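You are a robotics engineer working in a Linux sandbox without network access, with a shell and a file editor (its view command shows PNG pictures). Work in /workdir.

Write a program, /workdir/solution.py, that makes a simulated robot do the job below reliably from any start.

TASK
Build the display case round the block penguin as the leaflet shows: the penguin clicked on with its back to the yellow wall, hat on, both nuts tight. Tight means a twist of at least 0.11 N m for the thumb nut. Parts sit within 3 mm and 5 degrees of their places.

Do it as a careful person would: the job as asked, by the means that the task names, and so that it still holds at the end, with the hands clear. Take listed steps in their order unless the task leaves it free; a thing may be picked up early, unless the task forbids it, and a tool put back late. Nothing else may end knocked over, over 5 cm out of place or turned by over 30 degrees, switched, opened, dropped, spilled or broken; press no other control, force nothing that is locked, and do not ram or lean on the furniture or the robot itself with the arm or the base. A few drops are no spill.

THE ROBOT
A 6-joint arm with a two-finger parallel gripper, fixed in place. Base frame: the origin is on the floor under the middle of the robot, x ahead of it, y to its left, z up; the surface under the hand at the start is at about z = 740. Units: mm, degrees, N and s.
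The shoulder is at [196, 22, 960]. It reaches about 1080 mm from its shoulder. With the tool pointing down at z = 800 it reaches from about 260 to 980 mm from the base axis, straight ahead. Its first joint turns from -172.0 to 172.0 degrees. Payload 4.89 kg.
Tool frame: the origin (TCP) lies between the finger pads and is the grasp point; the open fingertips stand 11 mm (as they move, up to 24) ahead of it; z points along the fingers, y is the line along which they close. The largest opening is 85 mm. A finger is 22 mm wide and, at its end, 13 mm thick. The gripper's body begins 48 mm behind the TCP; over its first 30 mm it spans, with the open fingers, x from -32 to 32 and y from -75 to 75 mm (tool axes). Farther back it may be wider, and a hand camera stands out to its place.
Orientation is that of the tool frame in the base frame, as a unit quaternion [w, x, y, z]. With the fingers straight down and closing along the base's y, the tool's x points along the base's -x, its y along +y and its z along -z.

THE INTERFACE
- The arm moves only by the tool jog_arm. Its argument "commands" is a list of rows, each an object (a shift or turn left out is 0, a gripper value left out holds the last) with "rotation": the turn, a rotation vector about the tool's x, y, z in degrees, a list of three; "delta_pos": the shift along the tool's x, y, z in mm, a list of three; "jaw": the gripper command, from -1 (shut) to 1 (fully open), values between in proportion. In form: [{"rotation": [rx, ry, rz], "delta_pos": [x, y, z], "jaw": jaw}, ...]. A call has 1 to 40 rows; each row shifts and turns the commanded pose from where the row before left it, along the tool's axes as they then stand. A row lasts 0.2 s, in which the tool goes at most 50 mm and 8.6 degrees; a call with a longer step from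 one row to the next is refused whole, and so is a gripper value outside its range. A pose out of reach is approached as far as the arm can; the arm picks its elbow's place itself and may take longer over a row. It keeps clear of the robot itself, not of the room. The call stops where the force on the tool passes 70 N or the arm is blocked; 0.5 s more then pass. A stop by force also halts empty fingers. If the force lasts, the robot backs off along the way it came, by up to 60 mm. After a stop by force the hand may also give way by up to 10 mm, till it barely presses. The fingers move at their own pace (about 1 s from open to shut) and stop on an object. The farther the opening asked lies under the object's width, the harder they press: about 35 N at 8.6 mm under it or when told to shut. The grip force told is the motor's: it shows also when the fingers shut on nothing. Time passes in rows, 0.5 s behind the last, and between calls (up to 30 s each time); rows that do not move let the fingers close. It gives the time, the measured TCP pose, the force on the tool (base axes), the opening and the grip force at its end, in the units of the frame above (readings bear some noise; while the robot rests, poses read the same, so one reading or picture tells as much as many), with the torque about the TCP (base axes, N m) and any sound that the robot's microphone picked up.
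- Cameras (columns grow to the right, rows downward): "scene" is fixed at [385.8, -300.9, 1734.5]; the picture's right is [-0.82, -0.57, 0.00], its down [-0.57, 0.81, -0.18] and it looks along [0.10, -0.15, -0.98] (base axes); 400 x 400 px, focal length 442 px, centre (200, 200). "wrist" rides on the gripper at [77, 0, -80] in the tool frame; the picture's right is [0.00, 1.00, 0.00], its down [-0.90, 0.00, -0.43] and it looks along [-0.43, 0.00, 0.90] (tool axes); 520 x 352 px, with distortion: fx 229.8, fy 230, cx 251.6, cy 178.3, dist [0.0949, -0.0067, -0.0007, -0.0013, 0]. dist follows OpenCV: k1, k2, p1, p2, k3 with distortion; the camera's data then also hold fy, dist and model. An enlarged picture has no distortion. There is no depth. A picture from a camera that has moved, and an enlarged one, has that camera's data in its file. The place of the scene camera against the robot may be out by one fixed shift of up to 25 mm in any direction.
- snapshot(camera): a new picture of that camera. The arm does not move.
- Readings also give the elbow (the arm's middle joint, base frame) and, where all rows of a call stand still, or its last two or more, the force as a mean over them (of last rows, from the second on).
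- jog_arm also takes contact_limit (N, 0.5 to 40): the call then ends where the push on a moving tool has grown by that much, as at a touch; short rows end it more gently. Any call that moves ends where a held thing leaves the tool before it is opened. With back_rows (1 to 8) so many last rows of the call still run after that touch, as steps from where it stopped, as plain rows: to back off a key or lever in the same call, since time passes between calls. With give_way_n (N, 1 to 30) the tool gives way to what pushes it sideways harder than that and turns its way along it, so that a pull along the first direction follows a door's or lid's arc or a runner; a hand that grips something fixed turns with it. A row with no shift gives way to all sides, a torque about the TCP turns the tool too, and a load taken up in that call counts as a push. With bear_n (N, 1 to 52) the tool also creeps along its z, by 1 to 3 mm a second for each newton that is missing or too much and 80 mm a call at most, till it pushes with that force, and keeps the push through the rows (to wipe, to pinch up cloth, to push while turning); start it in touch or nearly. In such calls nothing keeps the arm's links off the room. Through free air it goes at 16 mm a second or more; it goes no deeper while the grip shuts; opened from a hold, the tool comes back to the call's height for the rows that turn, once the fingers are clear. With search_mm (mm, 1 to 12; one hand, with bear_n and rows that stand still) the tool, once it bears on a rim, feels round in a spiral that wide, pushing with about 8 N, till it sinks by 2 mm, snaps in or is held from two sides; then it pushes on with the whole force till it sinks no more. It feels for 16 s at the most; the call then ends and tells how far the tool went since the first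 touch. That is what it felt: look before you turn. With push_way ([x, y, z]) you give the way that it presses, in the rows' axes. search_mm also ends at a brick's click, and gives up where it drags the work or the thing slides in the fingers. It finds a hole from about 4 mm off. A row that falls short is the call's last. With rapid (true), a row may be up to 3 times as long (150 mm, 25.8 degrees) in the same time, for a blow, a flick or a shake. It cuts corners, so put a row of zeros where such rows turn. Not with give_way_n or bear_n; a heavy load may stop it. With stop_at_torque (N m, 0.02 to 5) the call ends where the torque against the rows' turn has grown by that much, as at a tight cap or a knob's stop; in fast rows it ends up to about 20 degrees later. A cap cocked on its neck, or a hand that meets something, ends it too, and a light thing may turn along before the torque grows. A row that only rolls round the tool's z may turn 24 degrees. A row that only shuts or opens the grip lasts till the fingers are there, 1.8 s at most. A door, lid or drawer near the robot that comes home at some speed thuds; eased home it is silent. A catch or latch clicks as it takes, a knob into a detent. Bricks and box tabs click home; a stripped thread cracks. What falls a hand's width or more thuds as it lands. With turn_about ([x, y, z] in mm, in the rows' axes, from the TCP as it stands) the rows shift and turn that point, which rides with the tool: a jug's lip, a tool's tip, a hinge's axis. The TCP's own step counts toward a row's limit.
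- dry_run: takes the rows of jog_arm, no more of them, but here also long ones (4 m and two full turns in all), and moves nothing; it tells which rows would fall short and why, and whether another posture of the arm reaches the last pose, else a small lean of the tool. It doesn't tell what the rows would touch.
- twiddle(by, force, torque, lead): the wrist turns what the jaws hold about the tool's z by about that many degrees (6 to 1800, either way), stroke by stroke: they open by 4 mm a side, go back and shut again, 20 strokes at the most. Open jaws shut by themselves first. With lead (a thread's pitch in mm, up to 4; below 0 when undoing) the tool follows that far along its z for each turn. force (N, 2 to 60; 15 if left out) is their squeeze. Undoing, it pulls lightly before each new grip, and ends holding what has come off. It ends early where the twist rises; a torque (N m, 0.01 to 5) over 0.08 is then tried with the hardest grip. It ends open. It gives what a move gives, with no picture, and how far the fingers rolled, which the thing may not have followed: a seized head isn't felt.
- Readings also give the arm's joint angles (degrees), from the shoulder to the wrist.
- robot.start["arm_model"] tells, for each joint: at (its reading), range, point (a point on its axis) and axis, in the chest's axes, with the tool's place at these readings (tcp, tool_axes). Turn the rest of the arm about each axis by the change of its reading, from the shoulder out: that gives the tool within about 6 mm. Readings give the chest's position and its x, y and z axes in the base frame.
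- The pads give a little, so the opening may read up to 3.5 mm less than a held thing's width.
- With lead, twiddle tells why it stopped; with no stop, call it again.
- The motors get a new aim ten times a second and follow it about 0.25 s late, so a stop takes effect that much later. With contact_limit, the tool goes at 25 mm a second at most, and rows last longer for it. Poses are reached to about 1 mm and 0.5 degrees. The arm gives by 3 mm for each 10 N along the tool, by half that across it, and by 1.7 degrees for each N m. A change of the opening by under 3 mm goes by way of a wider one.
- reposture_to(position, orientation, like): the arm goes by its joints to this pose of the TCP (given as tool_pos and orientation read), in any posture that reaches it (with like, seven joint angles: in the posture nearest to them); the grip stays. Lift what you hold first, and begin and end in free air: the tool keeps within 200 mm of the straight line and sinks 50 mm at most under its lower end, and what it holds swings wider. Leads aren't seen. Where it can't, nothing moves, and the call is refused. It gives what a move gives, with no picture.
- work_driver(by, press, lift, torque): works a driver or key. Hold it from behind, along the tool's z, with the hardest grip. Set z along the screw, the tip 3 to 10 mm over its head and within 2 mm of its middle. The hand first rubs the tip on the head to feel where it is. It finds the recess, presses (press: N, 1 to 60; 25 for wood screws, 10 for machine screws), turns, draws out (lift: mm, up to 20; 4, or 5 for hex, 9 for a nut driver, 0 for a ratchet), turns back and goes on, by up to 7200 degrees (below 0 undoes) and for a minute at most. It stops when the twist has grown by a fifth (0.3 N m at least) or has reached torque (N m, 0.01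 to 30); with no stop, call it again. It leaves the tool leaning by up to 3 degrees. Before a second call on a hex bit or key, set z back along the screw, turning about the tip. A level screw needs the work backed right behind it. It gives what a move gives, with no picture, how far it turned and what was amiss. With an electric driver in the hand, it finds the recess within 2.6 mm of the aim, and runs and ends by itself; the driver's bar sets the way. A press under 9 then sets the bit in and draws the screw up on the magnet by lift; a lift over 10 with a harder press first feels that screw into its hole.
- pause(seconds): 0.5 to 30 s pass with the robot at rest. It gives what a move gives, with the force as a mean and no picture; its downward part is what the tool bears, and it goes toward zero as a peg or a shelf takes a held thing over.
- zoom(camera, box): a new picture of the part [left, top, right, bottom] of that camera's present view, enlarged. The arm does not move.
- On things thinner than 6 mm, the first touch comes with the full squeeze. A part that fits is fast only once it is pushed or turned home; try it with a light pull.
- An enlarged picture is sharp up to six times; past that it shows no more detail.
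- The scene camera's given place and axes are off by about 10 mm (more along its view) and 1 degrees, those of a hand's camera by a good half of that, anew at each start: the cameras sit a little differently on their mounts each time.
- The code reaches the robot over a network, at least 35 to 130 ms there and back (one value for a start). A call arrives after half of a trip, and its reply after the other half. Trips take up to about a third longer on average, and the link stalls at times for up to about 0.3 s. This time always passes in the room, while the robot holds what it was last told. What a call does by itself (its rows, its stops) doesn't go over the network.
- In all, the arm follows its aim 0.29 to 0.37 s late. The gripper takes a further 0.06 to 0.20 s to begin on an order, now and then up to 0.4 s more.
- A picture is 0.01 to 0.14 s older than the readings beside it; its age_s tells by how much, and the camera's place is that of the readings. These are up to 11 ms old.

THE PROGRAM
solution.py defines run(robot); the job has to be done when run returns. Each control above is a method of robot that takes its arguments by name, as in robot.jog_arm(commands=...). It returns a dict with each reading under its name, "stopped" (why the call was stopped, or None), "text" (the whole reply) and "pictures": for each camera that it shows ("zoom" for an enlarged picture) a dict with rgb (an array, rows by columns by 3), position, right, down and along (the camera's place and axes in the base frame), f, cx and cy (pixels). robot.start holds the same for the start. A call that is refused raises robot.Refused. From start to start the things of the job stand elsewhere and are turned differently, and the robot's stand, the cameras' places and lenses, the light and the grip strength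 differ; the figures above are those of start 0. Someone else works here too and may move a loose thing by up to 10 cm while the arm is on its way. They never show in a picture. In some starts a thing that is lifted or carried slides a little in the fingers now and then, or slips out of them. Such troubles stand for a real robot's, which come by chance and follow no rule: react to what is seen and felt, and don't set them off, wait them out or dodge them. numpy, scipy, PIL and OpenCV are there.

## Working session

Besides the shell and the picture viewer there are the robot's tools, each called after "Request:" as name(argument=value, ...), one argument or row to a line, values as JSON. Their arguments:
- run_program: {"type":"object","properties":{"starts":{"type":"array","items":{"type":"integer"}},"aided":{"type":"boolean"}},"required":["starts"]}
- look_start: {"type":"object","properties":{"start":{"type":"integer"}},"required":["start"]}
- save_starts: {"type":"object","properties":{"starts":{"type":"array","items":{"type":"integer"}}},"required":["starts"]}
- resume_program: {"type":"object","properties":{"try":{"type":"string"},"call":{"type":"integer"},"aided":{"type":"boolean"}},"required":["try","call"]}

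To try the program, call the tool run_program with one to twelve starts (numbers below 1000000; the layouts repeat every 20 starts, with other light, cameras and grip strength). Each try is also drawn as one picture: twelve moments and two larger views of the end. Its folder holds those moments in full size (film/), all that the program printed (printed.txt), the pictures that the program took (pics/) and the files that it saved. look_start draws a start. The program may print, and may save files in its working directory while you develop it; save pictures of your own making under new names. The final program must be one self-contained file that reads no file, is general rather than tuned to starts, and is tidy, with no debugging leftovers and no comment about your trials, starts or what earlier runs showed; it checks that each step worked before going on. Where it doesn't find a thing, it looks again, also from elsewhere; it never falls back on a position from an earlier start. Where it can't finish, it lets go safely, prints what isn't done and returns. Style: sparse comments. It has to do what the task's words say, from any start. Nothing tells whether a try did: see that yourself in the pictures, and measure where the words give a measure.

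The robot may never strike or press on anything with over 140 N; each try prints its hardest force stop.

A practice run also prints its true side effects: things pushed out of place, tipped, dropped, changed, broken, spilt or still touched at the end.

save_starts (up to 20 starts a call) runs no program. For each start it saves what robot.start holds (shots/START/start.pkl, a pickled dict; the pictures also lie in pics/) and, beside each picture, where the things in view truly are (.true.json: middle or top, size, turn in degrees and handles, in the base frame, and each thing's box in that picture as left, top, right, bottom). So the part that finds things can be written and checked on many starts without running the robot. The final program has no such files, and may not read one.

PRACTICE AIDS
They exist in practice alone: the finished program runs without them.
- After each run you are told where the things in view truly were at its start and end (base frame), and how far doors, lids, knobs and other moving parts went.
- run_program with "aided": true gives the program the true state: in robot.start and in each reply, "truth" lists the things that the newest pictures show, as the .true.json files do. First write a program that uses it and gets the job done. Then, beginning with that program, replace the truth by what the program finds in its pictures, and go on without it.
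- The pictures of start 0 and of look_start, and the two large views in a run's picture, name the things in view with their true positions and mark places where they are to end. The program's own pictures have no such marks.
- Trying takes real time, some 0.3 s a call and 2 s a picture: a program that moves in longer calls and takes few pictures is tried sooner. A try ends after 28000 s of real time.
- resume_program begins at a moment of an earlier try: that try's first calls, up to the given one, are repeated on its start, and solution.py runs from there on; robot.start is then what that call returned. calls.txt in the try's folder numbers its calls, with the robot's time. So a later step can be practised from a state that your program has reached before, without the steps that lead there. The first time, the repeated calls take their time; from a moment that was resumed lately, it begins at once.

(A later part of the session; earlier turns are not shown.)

```bash
cd /workdir && cat src/f_bench.py src/e_arm.py
```

```text
# ---------------------------------------------------------------- keeping track of what is where

ALOFT, OPEN = 175.0, 85
SYMMETRY = {PLINTH: 360, PENGUIN: 360, HAT: 90, POST: 90, PANE: 180, LID: 90, NUT: 15}
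FALLS = {PLINTH: [], PENGUIN: [(90, 0), (-90, 0), (0, 90), (0, -90), (180, 0)], HAT: [(90, 0), (180, 0), (150, 0)],
         POST: [(90, 0), (70, 0), (45, 0), (20, 0)], PANE: [(0, 90)] + [(tilt, 0) for tilt in range(15, 91, 15)],
         LID: [(25, 0), (-25, 0), (0, 25), (0, -25), (160, 0)], NUT: [(90, 0), (180, 0)]}
SEARCH_ORDER = [LID, PLINTH, HAT, PENGUIN, NUT, POST, PANE]
FAINT = (POST, PANE)


def attitudes(model, fallen):
    """The ways the model may stand, and with fallen also lie or lean."""
    return ([rot([0, 0, yaw]) for yaw in range(0, SYMMETRY[model], 15)]
            + [rot([0, 0, yaw]) @ rot([*tilt, 0]) for tilt in FALLS[model] * fallen for yaw in range(0, 360, 15)])


def level_pivot(model, T):
    """The model's middle with the base's axes, in the model's frame."""
    return inv(T) @ shift(*apply(T, model.centre))


class Part:
    def __init__(self, name, model, seat=None, entry=0.0):
        """seat is its place on the plinth, entry the height above that at which it engages."""
        self.name, self.model, self.seat, self.entry = name, model, seat, entry
        self.T, self.near, self.placed, self.fallen = None, None, False, False

    def lose(self, near=None):
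        self.T, self.near, self.fallen = None, apply(self.T, self.model.centre) if near is None else near, True


class Bench:
    def __init__(self, robot):
        self.robot, self.arm = robot, Arm(robot)
        self.camera = Camera(robot, self.arm)
        self.plinth = Part('plinth', PLINTH)
        sides = dict(left=-CORNER, right=CORNER)
        self.parts = [
            Part('penguin', PENGUIN, shift(z=FLOOR + 1), PEG), Part('hat', HAT, shift(z=FLOOR + 1 + HEAD), PEG),
            *[Part(f'{side} post', POST, shift(x, -CORNER, BASE), ROD_TOP - BASE) for side, x in sides.items()],
            *[Part(f'{side} pane', PANE, shift(x, 0, BASE) @ turn(z=90), POST_TOP - BASE) for side, x in sides.items()],
            Part('front pane', PANE, shift(0, -CORNER, BASE), POST_TOP - BASE),
            Part('lid', LID, shift(z=POST_TOP), ROD_TOP - POST_TOP),
            *[Part(f'{side} nut', NUT, shift(x, -CORNER, LID_TOP), ROD_TOP - LID_TOP) for side, x in sides.items()]]
        self.lid = self.parts[-3]
        self.board = self.white = None
        self.held = self.hold = None

    def things(self, *without):
        return [(RACKS, self.board)] + [(p.model, p.T) for p in (self.plinth, *self.parts)
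                                        if p.T is not None and p is not self.held and p not in without]

    def load(self, hand):
        return [(self.held.model, hand @ self.hold)] if self.held else []

    def blockers(self, hand, *without):
        return [t for t in self.things(*without) + self.load(hand) * (self.held not in without) if t[0] is not PANE]

    def set_pose(self, part, T):
        if part is self.plinth and part.T is not None:
            for p in self.parts:
                if p.T is not None and np.abs((inv(part.T) @ p.T)[:2, 3]).max() < 55:
                    p.T = T @ inv(part.T) @ p.T
        part.T = T

    def case(self):
        return CLOSED if self.lid.placed else PLINTH

    def stations(self, model):
        return [self.board @ shift(*p) for p in {POST: PINS, PANE: SLOTS}.get(model, [])]

    # ------------------------------------------------------------ getting about

    def aloft(self, T, extra=0.0):
        lowest = min(apply(U, m.corners)[:, 2].min() for m, U in [(hand_model(0), T), *self.load(T)])
        T = raised(T, max(0, self.board[2, 3] + ALOFT + extra - lowest))
        for _ in range(12):
            if self.arm.stretch(T) > SPAN:
                T = shift(*-10 * unit(T[:2, 3])) @ T
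        return T

    def possible(self, T, opening):
        """Whether the arm reaches the pose and keeps off the table and what stands round the board."""
        def clear(P, U):
            return (KEEP_OUT.depth(apply(inv(self.board) @ U, P)).min(0) > [2.3, 2.3, 5, 5]).all()

        hand = hand_model(opening)
        return (clear(hand.corners, T) and self.arm.reaches(T) and clear(hand.skin, T)
                and clear(WRIST.corners, self.arm.unrolled(T[:3, 3], T[:3, 2])))

    def first_possible(self, poses):
        return itertools.islice((T for T in poses if self.possible(T, OPEN)), 1)

    def travel(self, goal, opening=None):
        arm = self.arm
        extra = 25.0 * (arm.aim[:3, 2] @ goal[:3, 2] < 0.9 and self.held is not None)
        up, over = self.aloft(arm.aim, extra), self.aloft(goal, extra)
        if not (arm.move(up, step=20, settle=0) and arm.move(over, settle=3, opening=opening)
                and (gap(over, goal) < 0.1 or arm.move(goal, step=5, contact_limit=8))):
            raise Failed(arm.stopped)

    def view_pose(self, target, heading, pitch, distance=200.0):
        T = self.camera.pose_for(target, distance, heading, pitch)
        way = (T @ self.camera.mount)[:3, 2]
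        return shift(*way * (self.aloft(T)[2, 3] - T[2, 3] + 0.2) / way[2]) @ T

    def look(self, T, points=None, margin=6.0):
        self.travel(T, None if self.held else OPEN)
        return self.camera.shoot(points, margin)

    def sight(self, hand, opening, model, T, others):
        return len(visible_edges(model, T, self.camera.preview(hand, opening), others, 'board')[0])

    def close_views(self, model, T, points, margin, part=None, count=2):
        """Pictures of the model's place from ways that differ and are little hidden."""
        opening, middle = round(self.arm.opening) if self.held else OPEN, apply(T, model.centre)
        poses = [self.view_pose(middle, heading, pitch) for heading in range(0, 360, 30) for pitch in (-14, 6)]
        poses = [U for U in poses if self.possible(U, opening)]
        seen = np.array([self.sight(U, opening, model, T, self.blockers(U, part)) for U in poses], float)
        views = []
        while len(views) < count and poses:
            rolls = np.array([abs(self.arm.roll(U) - self.arm.roll(self.arm.aim)) for U in poses])
            views.append(self.look(poses[np.argmax(seen * (1 - rolls / 900))], points, margin))
            other = [(U @ self.camera.mount)[:3, 2] @ views[-1].pose[:3, 2] < 0.88 for U in poses]
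            poses, seen = list(itertools.compress(poses, other)), seen[other]
        return views

    # ------------------------------------------------------------ finding things

    def find_board(self):
        scene, level = self.robot.start['pictures']['scene'], 748.0
        middle = scene['position'] + scene['along'] * (level - scene['position'][2]) / scene['along'][2]
        heading = np.degrees(np.arctan2(middle[1], middle[0]))
        for aside in (0, 200, -200):
            target = apply(shift(*middle) @ turn(z=heading), [-50, aside, 0])
            self.arm.move(self.camera.pose_for(target, 480, heading, -14), settle=3, opening=OPEN)
            view = self.camera.shoot()
            score, self.board = match_board(Shades(view, guess_white(view)), target)
            if score > 0.3:
                spots = view.project(apply(self.board, lattice(range(-280, 281, 20), range(-140, 141, 20))))
                self.white = np.median(sample(view.smooth, spots)[view.inside(spots)], axis=0)
                views = self.wide_views(0)
                fit = fit_edges(BOARD, self.board, views, [10, 10, 8, 0, 0, 2], 20, ground='wood')
                self.board = fit_edges(BOARD, fit.T, views, [4, 4, 4, 0, 0, 1], 8, ground='wood').T
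                if fit.good(0.35):
                    return views
        raise Stuck('the work board was not found')

    def wide_views(self, attempt):
        heading, y = [(90, 30), (-60, -30), (-120, -30), (30, 0), (150, 0)][attempt % 5]
        views = []
        for x in (-220, 0, 220):
            poses = [self.view_pose(apply(self.board, [x, y, 0]), yaw_of(self.board) + h, -14, 350)
                     for h in (heading, heading + 30, heading - 30, 90)]
            views += [self.look(T) for T in self.first_possible(poses)]
        return views

    def spots(self, xs, ys):
        """Points of a lattice in the board's frame, on the board or on the table beside it."""
        P = lattice(xs, ys).reshape(-1, 3)
        P[(np.abs(P[:, :2]) > BOARD_HALF).any(1), 2] = -BOARD_THICK
        return apply(self.board, P)

    def spots_round(self, middle, reach, step, fallen):
        """Places round a point; what has fallen may also lie on other things or on top of the case."""
        x, y = apply(inv(self.board), middle)[:2]
        spots = self.spots(np.arange(x - reach, x + reach, step), np.arange(y - reach, y + reach, step))
        on_case = np.abs(apply(inv(self.plinth.T), spots)[:, :2]).max(1) < 75
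        return np.vstack([spots] + [spots + [0, 0, FLOOR - 2], spots[on_case] + [0, 0, LID_TOP]] * fallen)

    def shades(self, views, known):
        return [Shades(v, self.white, known, self.load(v.hand)) for v in views]

    def shape(self, part):
        """The part's model; for the plinth, with what is already on it."""
        on = [p for p in self.parts if p.placed and p.model is not PANE and part is self.plinth]
        solids = [Solid(apply(p.seat, s.points), s.colour) for p in on for s in p.model.solids]
        return Model(part.model.solids + solids, 1e3) if on else part.model

    def ways(self, part):
        """The part's attitudes; the closed case, alike from all sides, is taken to have turned little."""
        closed = part is self.plinth and self.lid.placed
        return [R for R in attitudes(part.model, part.fallen) if not closed or R[:, 0] @ part.T[:3, 0] > 0.8]

    def survey(self, views, missing=None, not_at=()):
        """Searches the pictures for every loose part that is not where it was."""
        loose = [p for p in (self.plinth, *self.parts) if not p.placed and p is not self.held]
        loose.sort(key=lambda p: SEARCH_ORDER.index(p.model))
        known, lost = [(p.model, p.T) for p in self.parts if p.placed and p.model is PANE], []
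        for part in loose:
            model, trusted = self.shape(part), part.model in (PLINTH, *FAINT)
            if part.T is not None and part is not missing and (
                    trusted or likeness(model, part.T[None], self.shades(views, known))[0] > 0.6):
                known.append((model, part.T))
            else:
                lost.append((part, model))
        for part, model in lost:
            step, side = model.radius / 4.5, 420 if part.fallen else 335
            spots = self.spots(np.arange(-side, side, step), np.arange(-200, 176, step))
            for T in not_at if part is missing else ():
                spots = spots[np.linalg.norm((spots - apply(T, model.centre))[:, :2], axis=1) > model.radius]
            found = search(model, self.ways(part), spots, self.shades(views, known), 8)
            if found and found[0][0] > 0.3:
                self.set_pose(part, found[0][1])
                known.append((model, part.T))

    def above_ground(self, model, T):
        """The height of the model's lowest point over the board or the table under it."""
        P = apply(inv(self.board) @ T, model.corners)
        return (P[:, 2] + BOARD_THICK * (np.abs(P[:, :2]) > BOARD_HALF).any(1)).min()

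    def rest(self, model, T, slack=1.0):
        """The pose laid flat on the board or the table if it is nearly so, else None."""
        up = T[:3, np.abs(T[2, :3]).argmax()]
        middle, lean = shift(*apply(T, model.centre)), np.degrees(np.cross(up * np.sign(up[2]), [0, 0, 1]))
        T = middle @ turn(*lean) @ inv(middle) @ T
        height = self.above_ground(model, T)
        propped = np.degrees(BOARD_THICK / 2 / model.half[np.abs(T[2, :3]) < 0.5].max())
        flat = np.linalg.norm(lean) < slack * max(0.55 * propped, 2.2) and abs(height) < slack * 2.5
        return raised(T, -height) if flat else None

    def variants(self, model, T):
        """Starting poses for an edge fit, from a rough pose of a fallen part."""
        poses = [T]
        if model is POST:
            level = np.degrees(np.arctan2(T[2, 1], T[2, 0]))
            poses = [T @ turn(z=level + roll) for roll in (0, 30, 60)]
        flats = [self.rest(model, U, 7) for U in poses[:1 if tilt_of(T) > 45 else 3]]
        if model is NUT:  # its colour tells nothing of how it lies
            flats += [shift(*apply(T, [0, 0, 9])) @ U @ shift(z=-9)
                      for U in (np.eye(4), turn(x=180), frame(R=T[:3, :3]) @ turn(x=180))]
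        return poses + [U for U in flats if U is not None]

    def measure(self, part, starts, views, rough=False):
        """The best edge fit from any of these poses."""
        model, others, fits = part.model, self.blockers(views[0].hand, part, self.held), []
        racked = model is PANE and not part.fallen
        for T in starts:
            pivot = level_pivot(model, T)
            if rough:
                T = fit_edges(model, T, views, [6, 6, 4, 5, 5, 5], 12, pivot, others).T
            fit = fit_edges(model, T, views, [3, 3, 0.3 if racked else 2, 3, 3, 4], 5, pivot, others)
            fits.append(fit_edges(model, fit.T, views, [1, 1, 0.3 if racked else 1, 2, 2, 2], 2, pivot, others))
        fit = max(fits, key=Fit.merit)
        flat = self.rest(model, fit.T)
        if flat is not None and not (model is PANE and tilt_of(flat) < 45):
            fit = fit_edges(model, flat, views, [1, 1, 0.3, 0, 0, 2], 2, level_pivot(model, flat), others)
        return fit

    def convincing(self, part, fit):
        """Whether the fit is good, not sunk in the ground, and not another part of the same kind."""
        middle = apply(fit.T, part.model.centre)
        apart = [np.linalg.norm(apply(T, m.centre) - middle) > 9 for m, T in self.things(part) if m is part.model]
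        sunk = part.fallen and self.above_ground(part.model, fit.T) < -2.4
        return fit.good(0.72 if part.model in FAINT else 0.5) and all(apart) and not sunk

    def best_of(self, part, found, views):
        """The best edge fit from a search's finds."""
        fits = []
        for _, T in found:
            fits.append(self.measure(part, self.variants(part.model, T), views, True))
            if fits[-1].good(0.9, 100) and part.model in FAINT:
                break
        return max(fits, key=lambda fit: (self.convincing(part, fit), fit.merit() * fit.share), default=None)

    def examine(self, part):
        """Looks closely where the part is thought to be; True if it is there."""
        views = self.close_views(part.model, part.T, apply(part.T, part.model.corners), 22, part)
        if not views:
            return False
        fit = self.measure(part, [part.T], views)
        if not fit.good(0.8) or part.model is PENGUIN:
            shades = self.shades(views, self.things(part, *(self.parts if part is self.plinth else [])))
            spots = self.spots_round(apply(part.T, part.model.centre), 29, 3.5, part.fallen)
            found = search(self.shape(part), self.ways(part), spots, shades, 5, 8)
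            if part.fallen:
                fit = self.best_of(part, [(0, fit.T)] + found[:3], views)
            else:
                fit = self.measure(part, [fit.T] + [T for _, T in found], views)
        if self.convincing(part, fit):
            self.set_pose(part, fit.T)
        return self.convincing(part, fit)

    def hunt(self, part, middle):
        """Searches round a point for the part, however it may lie."""
        model, T, part.fallen = part.model, shift(*middle[:2], self.board[2, 3]), True
        views = self.close_views(PATCH, T, apply(T, box(110, 110, (0, 60)).points), 0, part, 3)
        if not views:
            return False
        spots = self.spots_round(middle, 130, max(model.radius / 7, 4), True)
        found = search(model, self.ways(part), spots, self.shades(views, self.things(part)), 6, 12)
        fit = self.best_of(part, [f for f in found[:4] if f[0] > 0.25], views)
        part.T = fit.T if fit and fit.good(0.6 if model in FAINT else 0.35) else None
        return part.T is not None and self.examine(part)

    def track_plinth(self, views):
        """Follows the plinth as it is nudged."""
        plinth = self.plinth
        others = self.blockers(views[0].hand, plinth, *[self.lid] * self.lid.placed)
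        fit = fit_edges(self.case(), plinth.T, views, [0.7, 0.7, 0, 0, 0, 0.5], 1.5, others=others)
        if not fit.good(0.7, 30):
            wider = fit_edges(self.case(), plinth.T, views, [2, 2, 0, 0, 0, 1.5], 5, others=others)
            fit = wider if wider.merit() > 1.25 * fit.merit() else fit
        if fit.good(0.5, 30):
            self.set_pose(plinth, fit.T)
        elif fit.count > 30 * fit.share or not fit.count:
            raise Moved('the plinth has moved')

    def locate(self, part):
        """Finds the part where it was, else round there, else anywhere on and by the board."""
        if part.T is not None:
            if self.examine(part):
                return
            part.near = apply(part.T, part.model.centre)
        if part.near is not None and (part.fallen or part.model in FAINT) and self.hunt(part, part.near):
            return
        not_at = []
        for attempt in range(0 if part.model in FAINT else 3):
            self.survey(self.wide_views(attempt), part, not_at)
            if part.T is not None and self.examine(part):
                return
            not_at += [part.T] * (part.T is not None)
            part.fallen |= attempt > 0 and part is not self.plinth
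        tiles = list(self.spots(np.linspace(-280, 280, 5), (-90, 90))) * (part is not self.plinth)
        if part.near is not None:
            tiles.sort(key=lambda p: np.linalg.norm(p - part.near))
        if not any(self.hunt(part, middle) for middle in tiles):
            raise Stuck(f'the {part.name} was not found')

    def calibrate(self, wide):
        """Corrects the camera's mount from pictures of the plinth taken in many attitudes."""
        plinth, views, board_pixel = self.plinth, [], wide[0].project(self.board[:3, 3])
        middle = apply(plinth.T, [0, 0, 55])
        outward = np.degrees(np.arctan2(middle[1], middle[0]))
        for heading, pitch, aside in ((0, 22, 0), (0, -26, 0), (-80, -22, 90), (-80, 12, -70), (-150, -5, 0),
                                      (80, -22, -90), (100, 12, 50)):
            poses = [self.aloft(self.view_pose(middle, outward + heading + h, pitch) @ shift(y=aside))
                     for h in (0, 25, -25, 50, -50)]
            views += [self.look(T, apply(plinth.T, PLINTH.corners), 18) for T in self.first_possible(poses)]
        others = self.blockers(None, plinth)
        fits = [(fit_edges(PLINTH, plinth.T, [v], [8, 8, 8, 0, 0, 3], 18, others=others), v) for v in views]
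        fits = [(fit.T, v) for fit, v in fits if fit.good(0.6, 200)]
        if len(fits) < 4:
            return False
        # each picture shows the plinth displaced by the mount's error, turned as the camera is
        A = np.vstack([np.c_[np.eye(3), -v.pose[:3, :3]] for _, v in fits] + [0.1 * np.eye(6)[3:]])
        x = np.linalg.lstsq(A, np.concatenate([T[:3, 3] for T, _ in fits] + [np.zeros(3)]), rcond=None)[0]
        self.camera.error, T = shift(*x[3:]), frame(x[:3], fits[0][0][:3, :3])
        for reach in (6, 1.5):
            fit = fit_edges(PLINTH, T, [v for _, v in fits], [6, 6, 8, 0, 0, 3], reach, others=others, calibrate=True)
            T = fit.T
        if not fit.good(0.65, 500):
            self.camera.error = np.eye(4)
            return False
        plinth.T, self.board[:3, 3] = T, wide[0].on_plane(board_pixel, T[2, 3])
        for reach in (15, 4):
            self.board = fit_edges(BOARD, self.board, wide, [6, 6, 0, 0, 0, 1], reach, ground='wood').T
        return True

    def reset_parts(self):
        stations = {model: iter(self.stations(model)) for model in SYMMETRY}
        for part in self.parts:
            part.T = next(stations[part.model], None)

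    def take_stock(self):
        views, not_at = self.find_board(), []
        for attempt in range(1, 5):
            self.reset_parts()
            self.survey(views, self.plinth, not_at[1:])
            if self.plinth.T is not None and self.calibrate(views):
                self.reset_parts()
                return self.survey(views)
            not_at += [self.plinth.T] * (self.plinth.T is not None)
            views = self.wide_views(attempt)
        raise Stuck('the plinth was not found')


# ---------------------------------------------------------------- the arm and its camera

DOWN = frame(R=np.diag([-1.0, 1.0, -1.0]))
WRIST_BACK, WRIST_RANGE, SPAN = 242.0, 168.0, 797.0


class Failed(Exception):
    pass


class Stuck(Exception):
    """Trying again would not help."""


class Moved(Failed):
    """The plinth is not where it was."""


def facing(p, heading, pitch=0.0):
    """The hand pointing down with its camera looking along heading; pitch raises the view."""
    return shift(*p) @ turn(z=heading) @ DOWN @ turn(y=-pitch)


def raised(T, dz):
    return shift(z=dz) @ T


def lean_of(T):
    return np.degrees(np.arccos(np.clip(-T[2, 2], -1, 1)))


def jaw_for(opening):
    return float(np.clip(opening / 42.5 - 1, -1, 1))


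class Arm:
    def __init__(self, robot):
        self.robot = robot
        self.read(robot.start)
        self.aim = self.at.copy()
        model = robot.start['arm_model']
        self.pivot = np.array(model['point'][0][:2])
        self.side = (np.array(model['tcp'][:2]) - self.pivot) @ model['axis'][1][:2]
        self.shoulder_height = robot.start['chest position'][2]

    def read(self, reply):
        w, x, y, z = reply['orientation']
        self.at = frame(reply['tool_pos'], Rotation.from_quat([x, y, z, w]).as_matrix())
        self.opening, self.stopped = reply['grip_width'], reply['stopped']
        self.force, self.squeeze = np.array(reply.get('mean force', reply['force'])), reply['grip_force']
        self.heard = str(reply.get('heard') or '')
        return reply

    def unrolled(self, p, way):
        """The hand at p, pointing that way, with the last joint at zero."""
        x, y = (p - WRIST_BACK * way)[:2] - self.pivot
        angle = np.arctan2(y, x) - np.arcsin(np.clip(self.side / np.hypot(x, y), -1, 1))
        axis = np.array([-np.sin(angle), np.cos(angle), 0])
        along = unit(axis - way * (axis @ way))
        return frame(p, np.c_[np.cross(along, way), along, way])

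    def roll(self, T):
        return yaw_of(inv(self.unrolled(T[:3, 3], T[:3, 2])) @ T)

    def stretch(self, T):
        """How far the arm's upper two links have to span."""
        wrist = apply(self.unrolled(T[:3, 3], T[:3, 2]), [100, 0, -WRIST_BACK])
        out = np.sqrt(max(((wrist[:2] - self.pivot) ** 2).sum() - self.side ** 2, 0))
        return np.hypot(out, wrist[2] - self.shoulder_height)

    def reaches(self, T):
        return abs(self.roll(T)) < WRIST_RANGE and 200 < self.stretch(T) < SPAN

    def rows(self, start, goal, step):
        """Rows along a straight line, on which the last joint keeps within its range."""
        ends = np.array([[*T[:3, 3], *T[:3, 2], self.roll(T)] for T in (start, goal)])
        for count in itertools.count(int(max(gap(start, goal) / step, np.ptp(ends[:, 6]) / 12)) + 1):
            poses = [self.unrolled(s[:3], unit(s[3:6])) @ turn(z=s[6]) for s in np.linspace(*ends, count + 1)]
            steps = [inv(a) @ b for a, b in zip(poses, poses[1:])]
            if max(np.linalg.norm(rotvec(D)) for D in steps) < 8.4:
                return [dict(delta_pos=D[:3, 3].tolist(), rotation=rotvec(D).tolist()) for D in steps]

    def move(self, *poses, step=40.0, settle=1, opening=None, **options):
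        """Goes through the poses; False if the arm was stopped on the way."""
        rows = [row for a, b in zip((self.aim, *poses), poses) for row in self.rows(a, b, step)]
        rows += [{}] * settle
        if opening is not None:
            rows[0]['jaw'] = jaw_for(opening)
        heard = ''
        for i in range(0, len(rows), 40):
            self.read(self.robot.jog_arm(commands=rows[i:i + 40], **options))
            heard += self.heard
            if self.stopped:
                break
        self.heard = heard
        self.aim = self.at.copy() if self.stopped or 'bear_n' in options else poses[-1].copy()
        return not self.stopped

    def grip(self, opening):
        self.read(self.robot.jog_arm(commands=[dict(jaw=jaw_for(opening)), {}, {}]))


class Camera:
    """The wrist camera: on_hand is its stated mount, error what calibration adds to that."""

    def __init__(self, robot, arm):
        self.robot, self.arm = robot, arm
        self.lens = robot.start['pictures']['wrist']
        self.on_hand, self.readings = inv(arm.at) @ stated_pose(self.lens), 1
        self.error, self.blank = np.eye(4), View(self.lens, self, arm.opening)

    @property
    def mount(self):
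        return self.on_hand @ self.error

    def pose_for(self, target, distance, heading, pitch=0.0):
        """The hand's pose that puts the target on the camera's axis."""
        T = facing((0, 0, 0), heading, pitch)
        return shift(*(target - apply(T @ self.mount, [0, 0, distance]))) @ T

    def preview(self, hand, opening):
        view = copy.copy(self.blank)
        view.stated, view.opening = hand @ self.on_hand, opening
        return view

    def shoot(self, points=None, margin=6.0):
        """An enlarged picture that takes in these points, or the whole view."""
        lens, arm = self.lens, self.arm
        size = np.array(lens['rgb'].shape[1::-1], float)
        low, high = 0 * size, size
        if points is not None:
            X = apply(inv(arm.at @ self.mount), points)
            X[:, 2] = np.maximum(X[:, 2], 20)
            xy = X[:, :2] / X[:, 2:]
            r2 = np.minimum((xy ** 2).sum(1, keepdims=True), 2)
            uv = xy * (1 + lens['dist'][0] * r2 + lens['dist'][1] * r2 ** 2) * lens['f'] + [lens['cx'], lens['cy']]
            pad = margin * lens['f'] / X[:, 2:]
            low, high = np.clip((uv - pad).min(0), 0, size), np.clip((uv + pad).max(0), 0, size)
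        half = size / 2 * np.clip(((high - low) / size).max(), 1 / 6, 0.96)
        middle = np.clip((low + high) / 2, half, size - half)
        reply = self.robot.zoom(camera='wrist', box=[int(round(v)) for v in (*(middle - half), *(middle + half))])
        view = View(reply['pictures']['zoom'], self, arm.opening)
        if self.readings < 12:
            self.readings += 1
            D = inv(view.hand) @ arm.at
            self.on_hand = frame(-D[:3, 3] / self.readings, rot(-rotvec(D) / self.readings)) @ self.on_hand
        arm.aim = view.hand  # a picture tells the hand's pose more finely than the arm's readings do
        return view
```

```bash
cd /workdir && cat src/a_geom.py src/b_models.py
```

```text
"""Builds the display case round the block penguin.

Every part is a model of convex solids. The models are found in the wrist camera's pictures by
colour, fitted to their edges, and used again to keep the hand clear of its surroundings.
"""
import contextlib
import copy
import functools
import itertools

import cv2
import numpy as np
from scipy import ndimage
from scipy.spatial import ConvexHull
from scipy.spatial.transform import Rotation


# ---------------------------------------------------------------- geometry

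def rot(v):
    return Rotation.from_rotvec(v, degrees=True).as_matrix()


def rotvec(R):
    return Rotation.from_matrix(R[:3, :3]).as_rotvec(degrees=True)


def frame(p=(0, 0, 0), R=None):
    T = np.eye(4)
    T[:3, 3] = p
    if R is not None:
        T[:3, :3] = R
    return T


def shift(x=0.0, y=0.0, z=0.0):
    return frame((x, y, z))


def turn(x=0.0, y=0.0, z=0.0):
    return frame(R=rot([x, y, z]))


def inv(T):
    return frame(-T[:3, :3].T @ T[:3, 3], T[:3, :3].T)


def apply(T, P):
    return np.asarray(P, float) @ T[:3, :3].T + T[:3, 3]


def unit(v):
    return v / np.maximum(np.linalg.norm(v, axis=-1, keepdims=True), 1e-9)


def wrap(a, period=360.0):
    return (a + period / 2) % period - period / 2


def yaw_of(T):
    return np.degrees(np.arctan2(T[1, 0], T[0, 0]))


def tilt_of(T):
    return np.degrees(np.arccos(np.clip(abs(T[2, 2]), 0, 1)))


def gap(A, B):
    return np.linalg.norm(A[:3, 3] - B[:3, 3])


def lattice(xs, ys):
    return np.stack(np.broadcast_arrays(np.asarray(xs)[None], np.asarray(ys)[:, None], 0.0), -1)


class Solid:
    """A convex piece of one colour."""

    def __init__(self, points, colour, creases=False, edges=True):
        self.points, self.colour, self.creases = np.asarray(points, float), colour, creases
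        hull = ConvexHull(self.points)
        eq = hull.equations
        self.planes = eq[np.unique(eq.round(5), axis=0, return_index=True)[1]]
        self.facets = self.points[hull.simplices], eq[:, :3]
        self.edges = [(*self.points[np.delete(hull.simplices[i], k)], eq[i, :3], eq[j, :3])
                      for i in range(len(eq)) for k, j in enumerate(hull.neighbors[i])
                      if edges and i < j and eq[i, :3] @ eq[j, :3] < 0.9999]


def box(x, y, z, colour=None, bevel=0.0, **options):
    x, y, z = [(-s, s) if np.isscalar(s) else sorted(s) for s in (x, y, z)]
    points = [(a, b, c) for a in x for b in y for c in (z[0], z[1] - bevel)]
    if bevel:
        points += [(a, b, z[1]) for a in (x[0] + bevel, x[1] - bevel) for b in (y[0] + bevel, y[1] - bevel)]
    return Solid(points, colour, **options)


def lathe(x, y, profile, colour, sides=24, **options):
    angles = np.arange(sides) * 2 * np.pi / sides
    return Solid([(x + r * np.cos(a), y + r * np.sin(a), z) for r, z in profile for a in angles], colour, **options)


class Model:
    def __init__(self, solids, step=2.0):
        self.solids = solids
        self.planes = np.vstack([s.planes for s in solids])
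        self.starts = np.cumsum([0] + [len(s.planes) for s in solids[:-1]])
        self.colours = np.array([s.colour for s in solids])
        self.corners = np.vstack([s.points for s in solids])
        self.half = np.ptp(self.corners, axis=0) / 2
        self.centre = self.corners.min(0) + self.half
        self.radius = np.linalg.norm(self.corners - self.centre, axis=1).max()
        rows = []
        for i, s in enumerate(solids):
            for a, b, n1, n2 in s.edges:
                length = np.linalg.norm(b - a)
                count = int(np.clip(length / step + 0.53, 1, 30))
                if length > 0.45:
                    rows += [(*(a + (b - a) * (k + 0.5) / count), *(b - a) / length, *n1, *n2, i, s.creases)
                             for k in range(count)]
        rows = np.array(rows).reshape(-1, 14)
        own = rows[:, 12].astype(int)
        merged = (self.depth(rows[:, :3]) < 0.02) & (self.colours == self.colours[own][:, None])
        self.samples = rows[merged.sum(1) < 2]

    @functools.cache
    def surface(self, spacing):
        """Points spread over the outside, with the normal and the colour at each."""
        rng = np.random.default_rng(0)
        points, normals, colours = [], [], []
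        for s in self.solids:
            corners, facing = s.facets
            area = np.linalg.norm(np.cross(corners[:, 1] - corners[:, 0], corners[:, 2] - corners[:, 0]), axis=1) / 2
            count = int(area.sum() / spacing ** 2) + 1
            which = np.searchsorted(np.cumsum(area), (np.arange(count) + 0.5) / count * area.sum())
            points.append((corners[which] * rng.dirichlet([1, 1, 1], count)[..., None]).sum(1))
            normals.append(facing[which])
            colours += [s.colour] * count
        points, normals = np.vstack(points), np.vstack(normals)
        outside = self.depth(points + 0.1 * normals).min(1) > 0
        return points[outside], normals[outside], np.array(colours)[outside]

    def skin(self):
        """Points along the edges and over the faces, for clearance checks."""
        along = [np.linspace(a, b, int(np.linalg.norm(b - a) / 4) + 2) for s in self.solids for a, b, _, _ in s.edges]
        return np.vstack(along + [self.surface(7.0)[0]])

    def depth(self, P):
        """Signed distance (a lower bound) from each point to each solid."""
        return np.maximum.reduceat(P @ self.planes[:, :3].T + self.planes[:, 3], self.starts, axis=1)

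    def cast(self, eye, P, grow=0.0):
        """Where the rays from eye to P (0 to 1) enter each solid; inf where they miss."""
        start = self.planes[:, :3] @ eye + self.planes[:, 3] - grow
        rate = (P - eye) @ self.planes[:, :3].T
        rate[np.abs(rate) < 1e-9] = 1e-9
        t = -start / rate
        enter = np.maximum.reduceat(np.where(rate < 0, t, 0), self.starts, axis=1)
        leave = np.minimum.reduceat(np.where(rate > 0, t, np.inf), self.starts, axis=1)
        return np.where(enter < leave, enter, np.inf)


# ---------------------------------------------------------------- the parts

RGB = dict(dark=(45, 45, 48), floor=(150, 150, 148), metal=(150, 152, 160), peg=(125, 127, 135), gold=(175, 135, 30),
           red=(150, 35, 35), white=(200, 200, 200), board=(175, 175, 175), wood=(165, 120, 80), pane=(150, 165, 175),
           hole=(25, 22, 20))


@functools.cache
def colour_step(front, behind):
    if not behind:
        return np.zeros(3)
    a, b = np.array(RGB[front], float), np.array(RGB[behind], float)
    d = a - b
    tint = d - d.mean()
    if np.linalg.norm(tint) > 45 and min(a.max(), b.max()) > 100:
        return unit(tint)
    return unit(d) if np.linalg.norm(d) > 110 else np.zeros(3)


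def post_solids(x=0.0, y=0.0, z=0.0):
    return [box((x + a * 2.13, x + a * 8.9), (y + b * 2.13, y + b * 8.9), (z, z + 100), 'metal', creases=True)
            for a in (-1, 1) for b in (-1, 1)] + [
        box((x - 5.42, x + 5.42), (y - 5.42, y + 5.42), (z, z + 99.99), 'metal', creases=True)]


def rod(x, y, top):
    return lathe(x, y, [(2.4, BASE), (2.4, top - 1.5), (1.4, top)], 'metal', 12, creases=True)


# The plinth's origin is the middle of its underside; the yellow wall is on its +y side.
CORNER, BASE, FLOOR, POST_TOP, ROD_TOP = 46.0, 20.0, 24.0, 120.0, 135.4
HEAD, PEG, LID_THICK, LID_TOP = 66.0, 9.5, 5.0, 125.0
PLINTH = Model([box(61.7, 61.7, (0, BASE), 'dark', 0.6), box(44, 36.6, (BASE, FLOOR), 'floor'),
                box(36.6, 44, (BASE, FLOOR - 0.01), 'floor'),
                box(7.75, 7.75, (FLOOR, FLOOR + PEG), 'peg', 1.3, creases=True),
                box(40, (CORNER - 1.5, CORNER + 1.5), (BASE, 119), 'gold')]
               + [s for x in (-CORNER, CORNER)
                  for s in (*post_solids(x, CORNER, BASE), rod(x, CORNER, 126), rod(x, -CORNER, ROD_TOP))], 2.5)
PENGUIN = Model([box(24.6, 16.5, (0, 42.6), 'dark'), box(16.5, 16.5, (41, HEAD + 0.5), 'dark'),
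                 box(7.75, 7.75, (HEAD + 0.5, 75.8), 'peg', 1.3), box(8.6, (-24.1, -16.5), (47.5, 53.6), 'gold'),
                 box(15.5, (-16.6, -16.5), (6, 40), 'white', edges=False)]
                + [s for a in (-1, 1) for s in (box((a * 7.3, a * 24.6), (-24.1, -16.5), (0, 5.5), 'gold'),
                                                box((a * 24, a * 32.6), 8, (18, 37.2), 'dark'))], 1.5)
HAT = Model([box(16.5, 16.5, (0, 18), 'red'), box(8.6, 8.6, (18, 24), 'white')], 1.0)
POST = Model(post_solids(), 1.5)
PANE = Model([box(40, 1.5, (0, 99), 'pane', creases=True)], 0.3)
LID = Model([box(58, 58, (0, LID_THICK), 'dark'), lathe(0, 0, [(12.9, LID_THICK), (12.9, 25)], 'dark', edges=False),
             lathe(0, 0, [(13, 25), (13, 26), (12, 27)], 'gold')])
CLOSED = Model(PLINTH.solids + [Solid(s.points + [0, 0, POST_TOP], s.colour) for s in LID.solids], 2.5)
NUT = Model([lathe(0, 0, [(11.2, 4), (11.2, 14)], 'gold', 32),
             lathe(0, 0, [(5.6, 0), (5.6, 4)], 'gold', creases=True),
             lathe(0, 0, [(2.6, -0.05), (2.6, 14.05)], 'hole', creases=True)], 1.0)

# The work board's origin is the middle of its top; +y points away from the robot, to the leaflet.
BOARD_THICK, BOARD_HALF, RACK_HEIGHT = 8.0, np.array([300.0, 155.0]), 20.0
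SLOTS, PINS = [(-200, -110), (-200, -55), (-200, 0)], [(190, -100), (260, -100)]
RACKS = Model([box((x - 44.8, x + 44.8), (y + s * 2.4, y + s * 11.8), (0, RACK_HEIGHT), 'wood')
               for x, y in SLOTS for s in (-1, 1)]
              + [lathe(x, y, [(2.4, 0), (2.4, RACK_HEIGHT)], 'metal', 6, edges=False) for x, y in PINS], 3.0)
BOARD = Model([box(*BOARD_HALF, (-BOARD_THICK, 0), 'board')] + RACKS.solids, 6.0)
PATCH = Model([box(60, 60, (0, 18), 'metal', creases=True)], 6.0)
KEEP_OUT = Model([box(2000, 2000, (-100, -BOARD_THICK)), box(*BOARD_HALF, (-BOARD_THICK, 0)),
                  box((345, 700), 400, (-BOARD_THICK, 45)),
                  Solid([(x, y, z) for x in (-340, 350) for y, z in ((180, -8), (315, 262), (450, 262), (450, -8))],
                        None)], 1e3)


def tip_reach(opening):
    """How far the fingertips stand ahead of the TCP."""
    return np.sqrt(57.0 ** 2 - (opening / 2 - 5.2) ** 2) - 32.3


@functools.cache
def hand_model(opening, with_camera=True):
    y, z = opening / 2, tip_reach(opening)
    solids = [box(32, 45, (-85, -48)), box(39, 42, (-260, -78))]
    if with_camera:
        solids += [box((62, 102), 18, (-112, -80)), box((30, 70), 5, (-112, -98)), box((-54, 0), 21, (-140, -81.5))]
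    for s in (-1, 1):
        solids += [box(11, (s * y, s * (y + 7.5)), (z - 38, z)),
                   Solid([(a, s * (y + b), z - c) for a in (-11, 11)
                          for b, c in ((7, 4), (13.5, 4), (33, 45), (7, 45))], None),
                   box(14, (s * (y + 10), s * (y + 33)), (z - 58, z - 39)),
                   box(13.5, (s * 60, s * 75), (-95, -33), bevel=3),
                   Solid([(a, s * (b + c), d) for a in (-19.5, 19.5) for c in (-6, 6)
                          for b, d in ((y + 7.5, z - 38), (y + 7.5, z - 46), (12.7, -78))], None)]
    return Model(solids, step=1e3)


WRIST = Model([box((-48, 160), 55, (-300, -190))], 1e3)


def clearance(model, T, things, enough=12.0):
    """A lower bound of the distance between the model and the things."""
    for other, U in things:
        for a, b, M in ((model, other, inv(T) @ U), (other, model, inv(U) @ T)):
            if enough < 0 or (np.abs(apply(M, b.centre) - a.centre) > a.half + b.radius + enough).any():
                break
            P = apply(M, b.skin)
            P = P[(np.abs(P - a.centre) < a.half + enough).all(1)]
            if not len(P):
                break
            enough = min(enough, a.depth(P).min())
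    return enough
```

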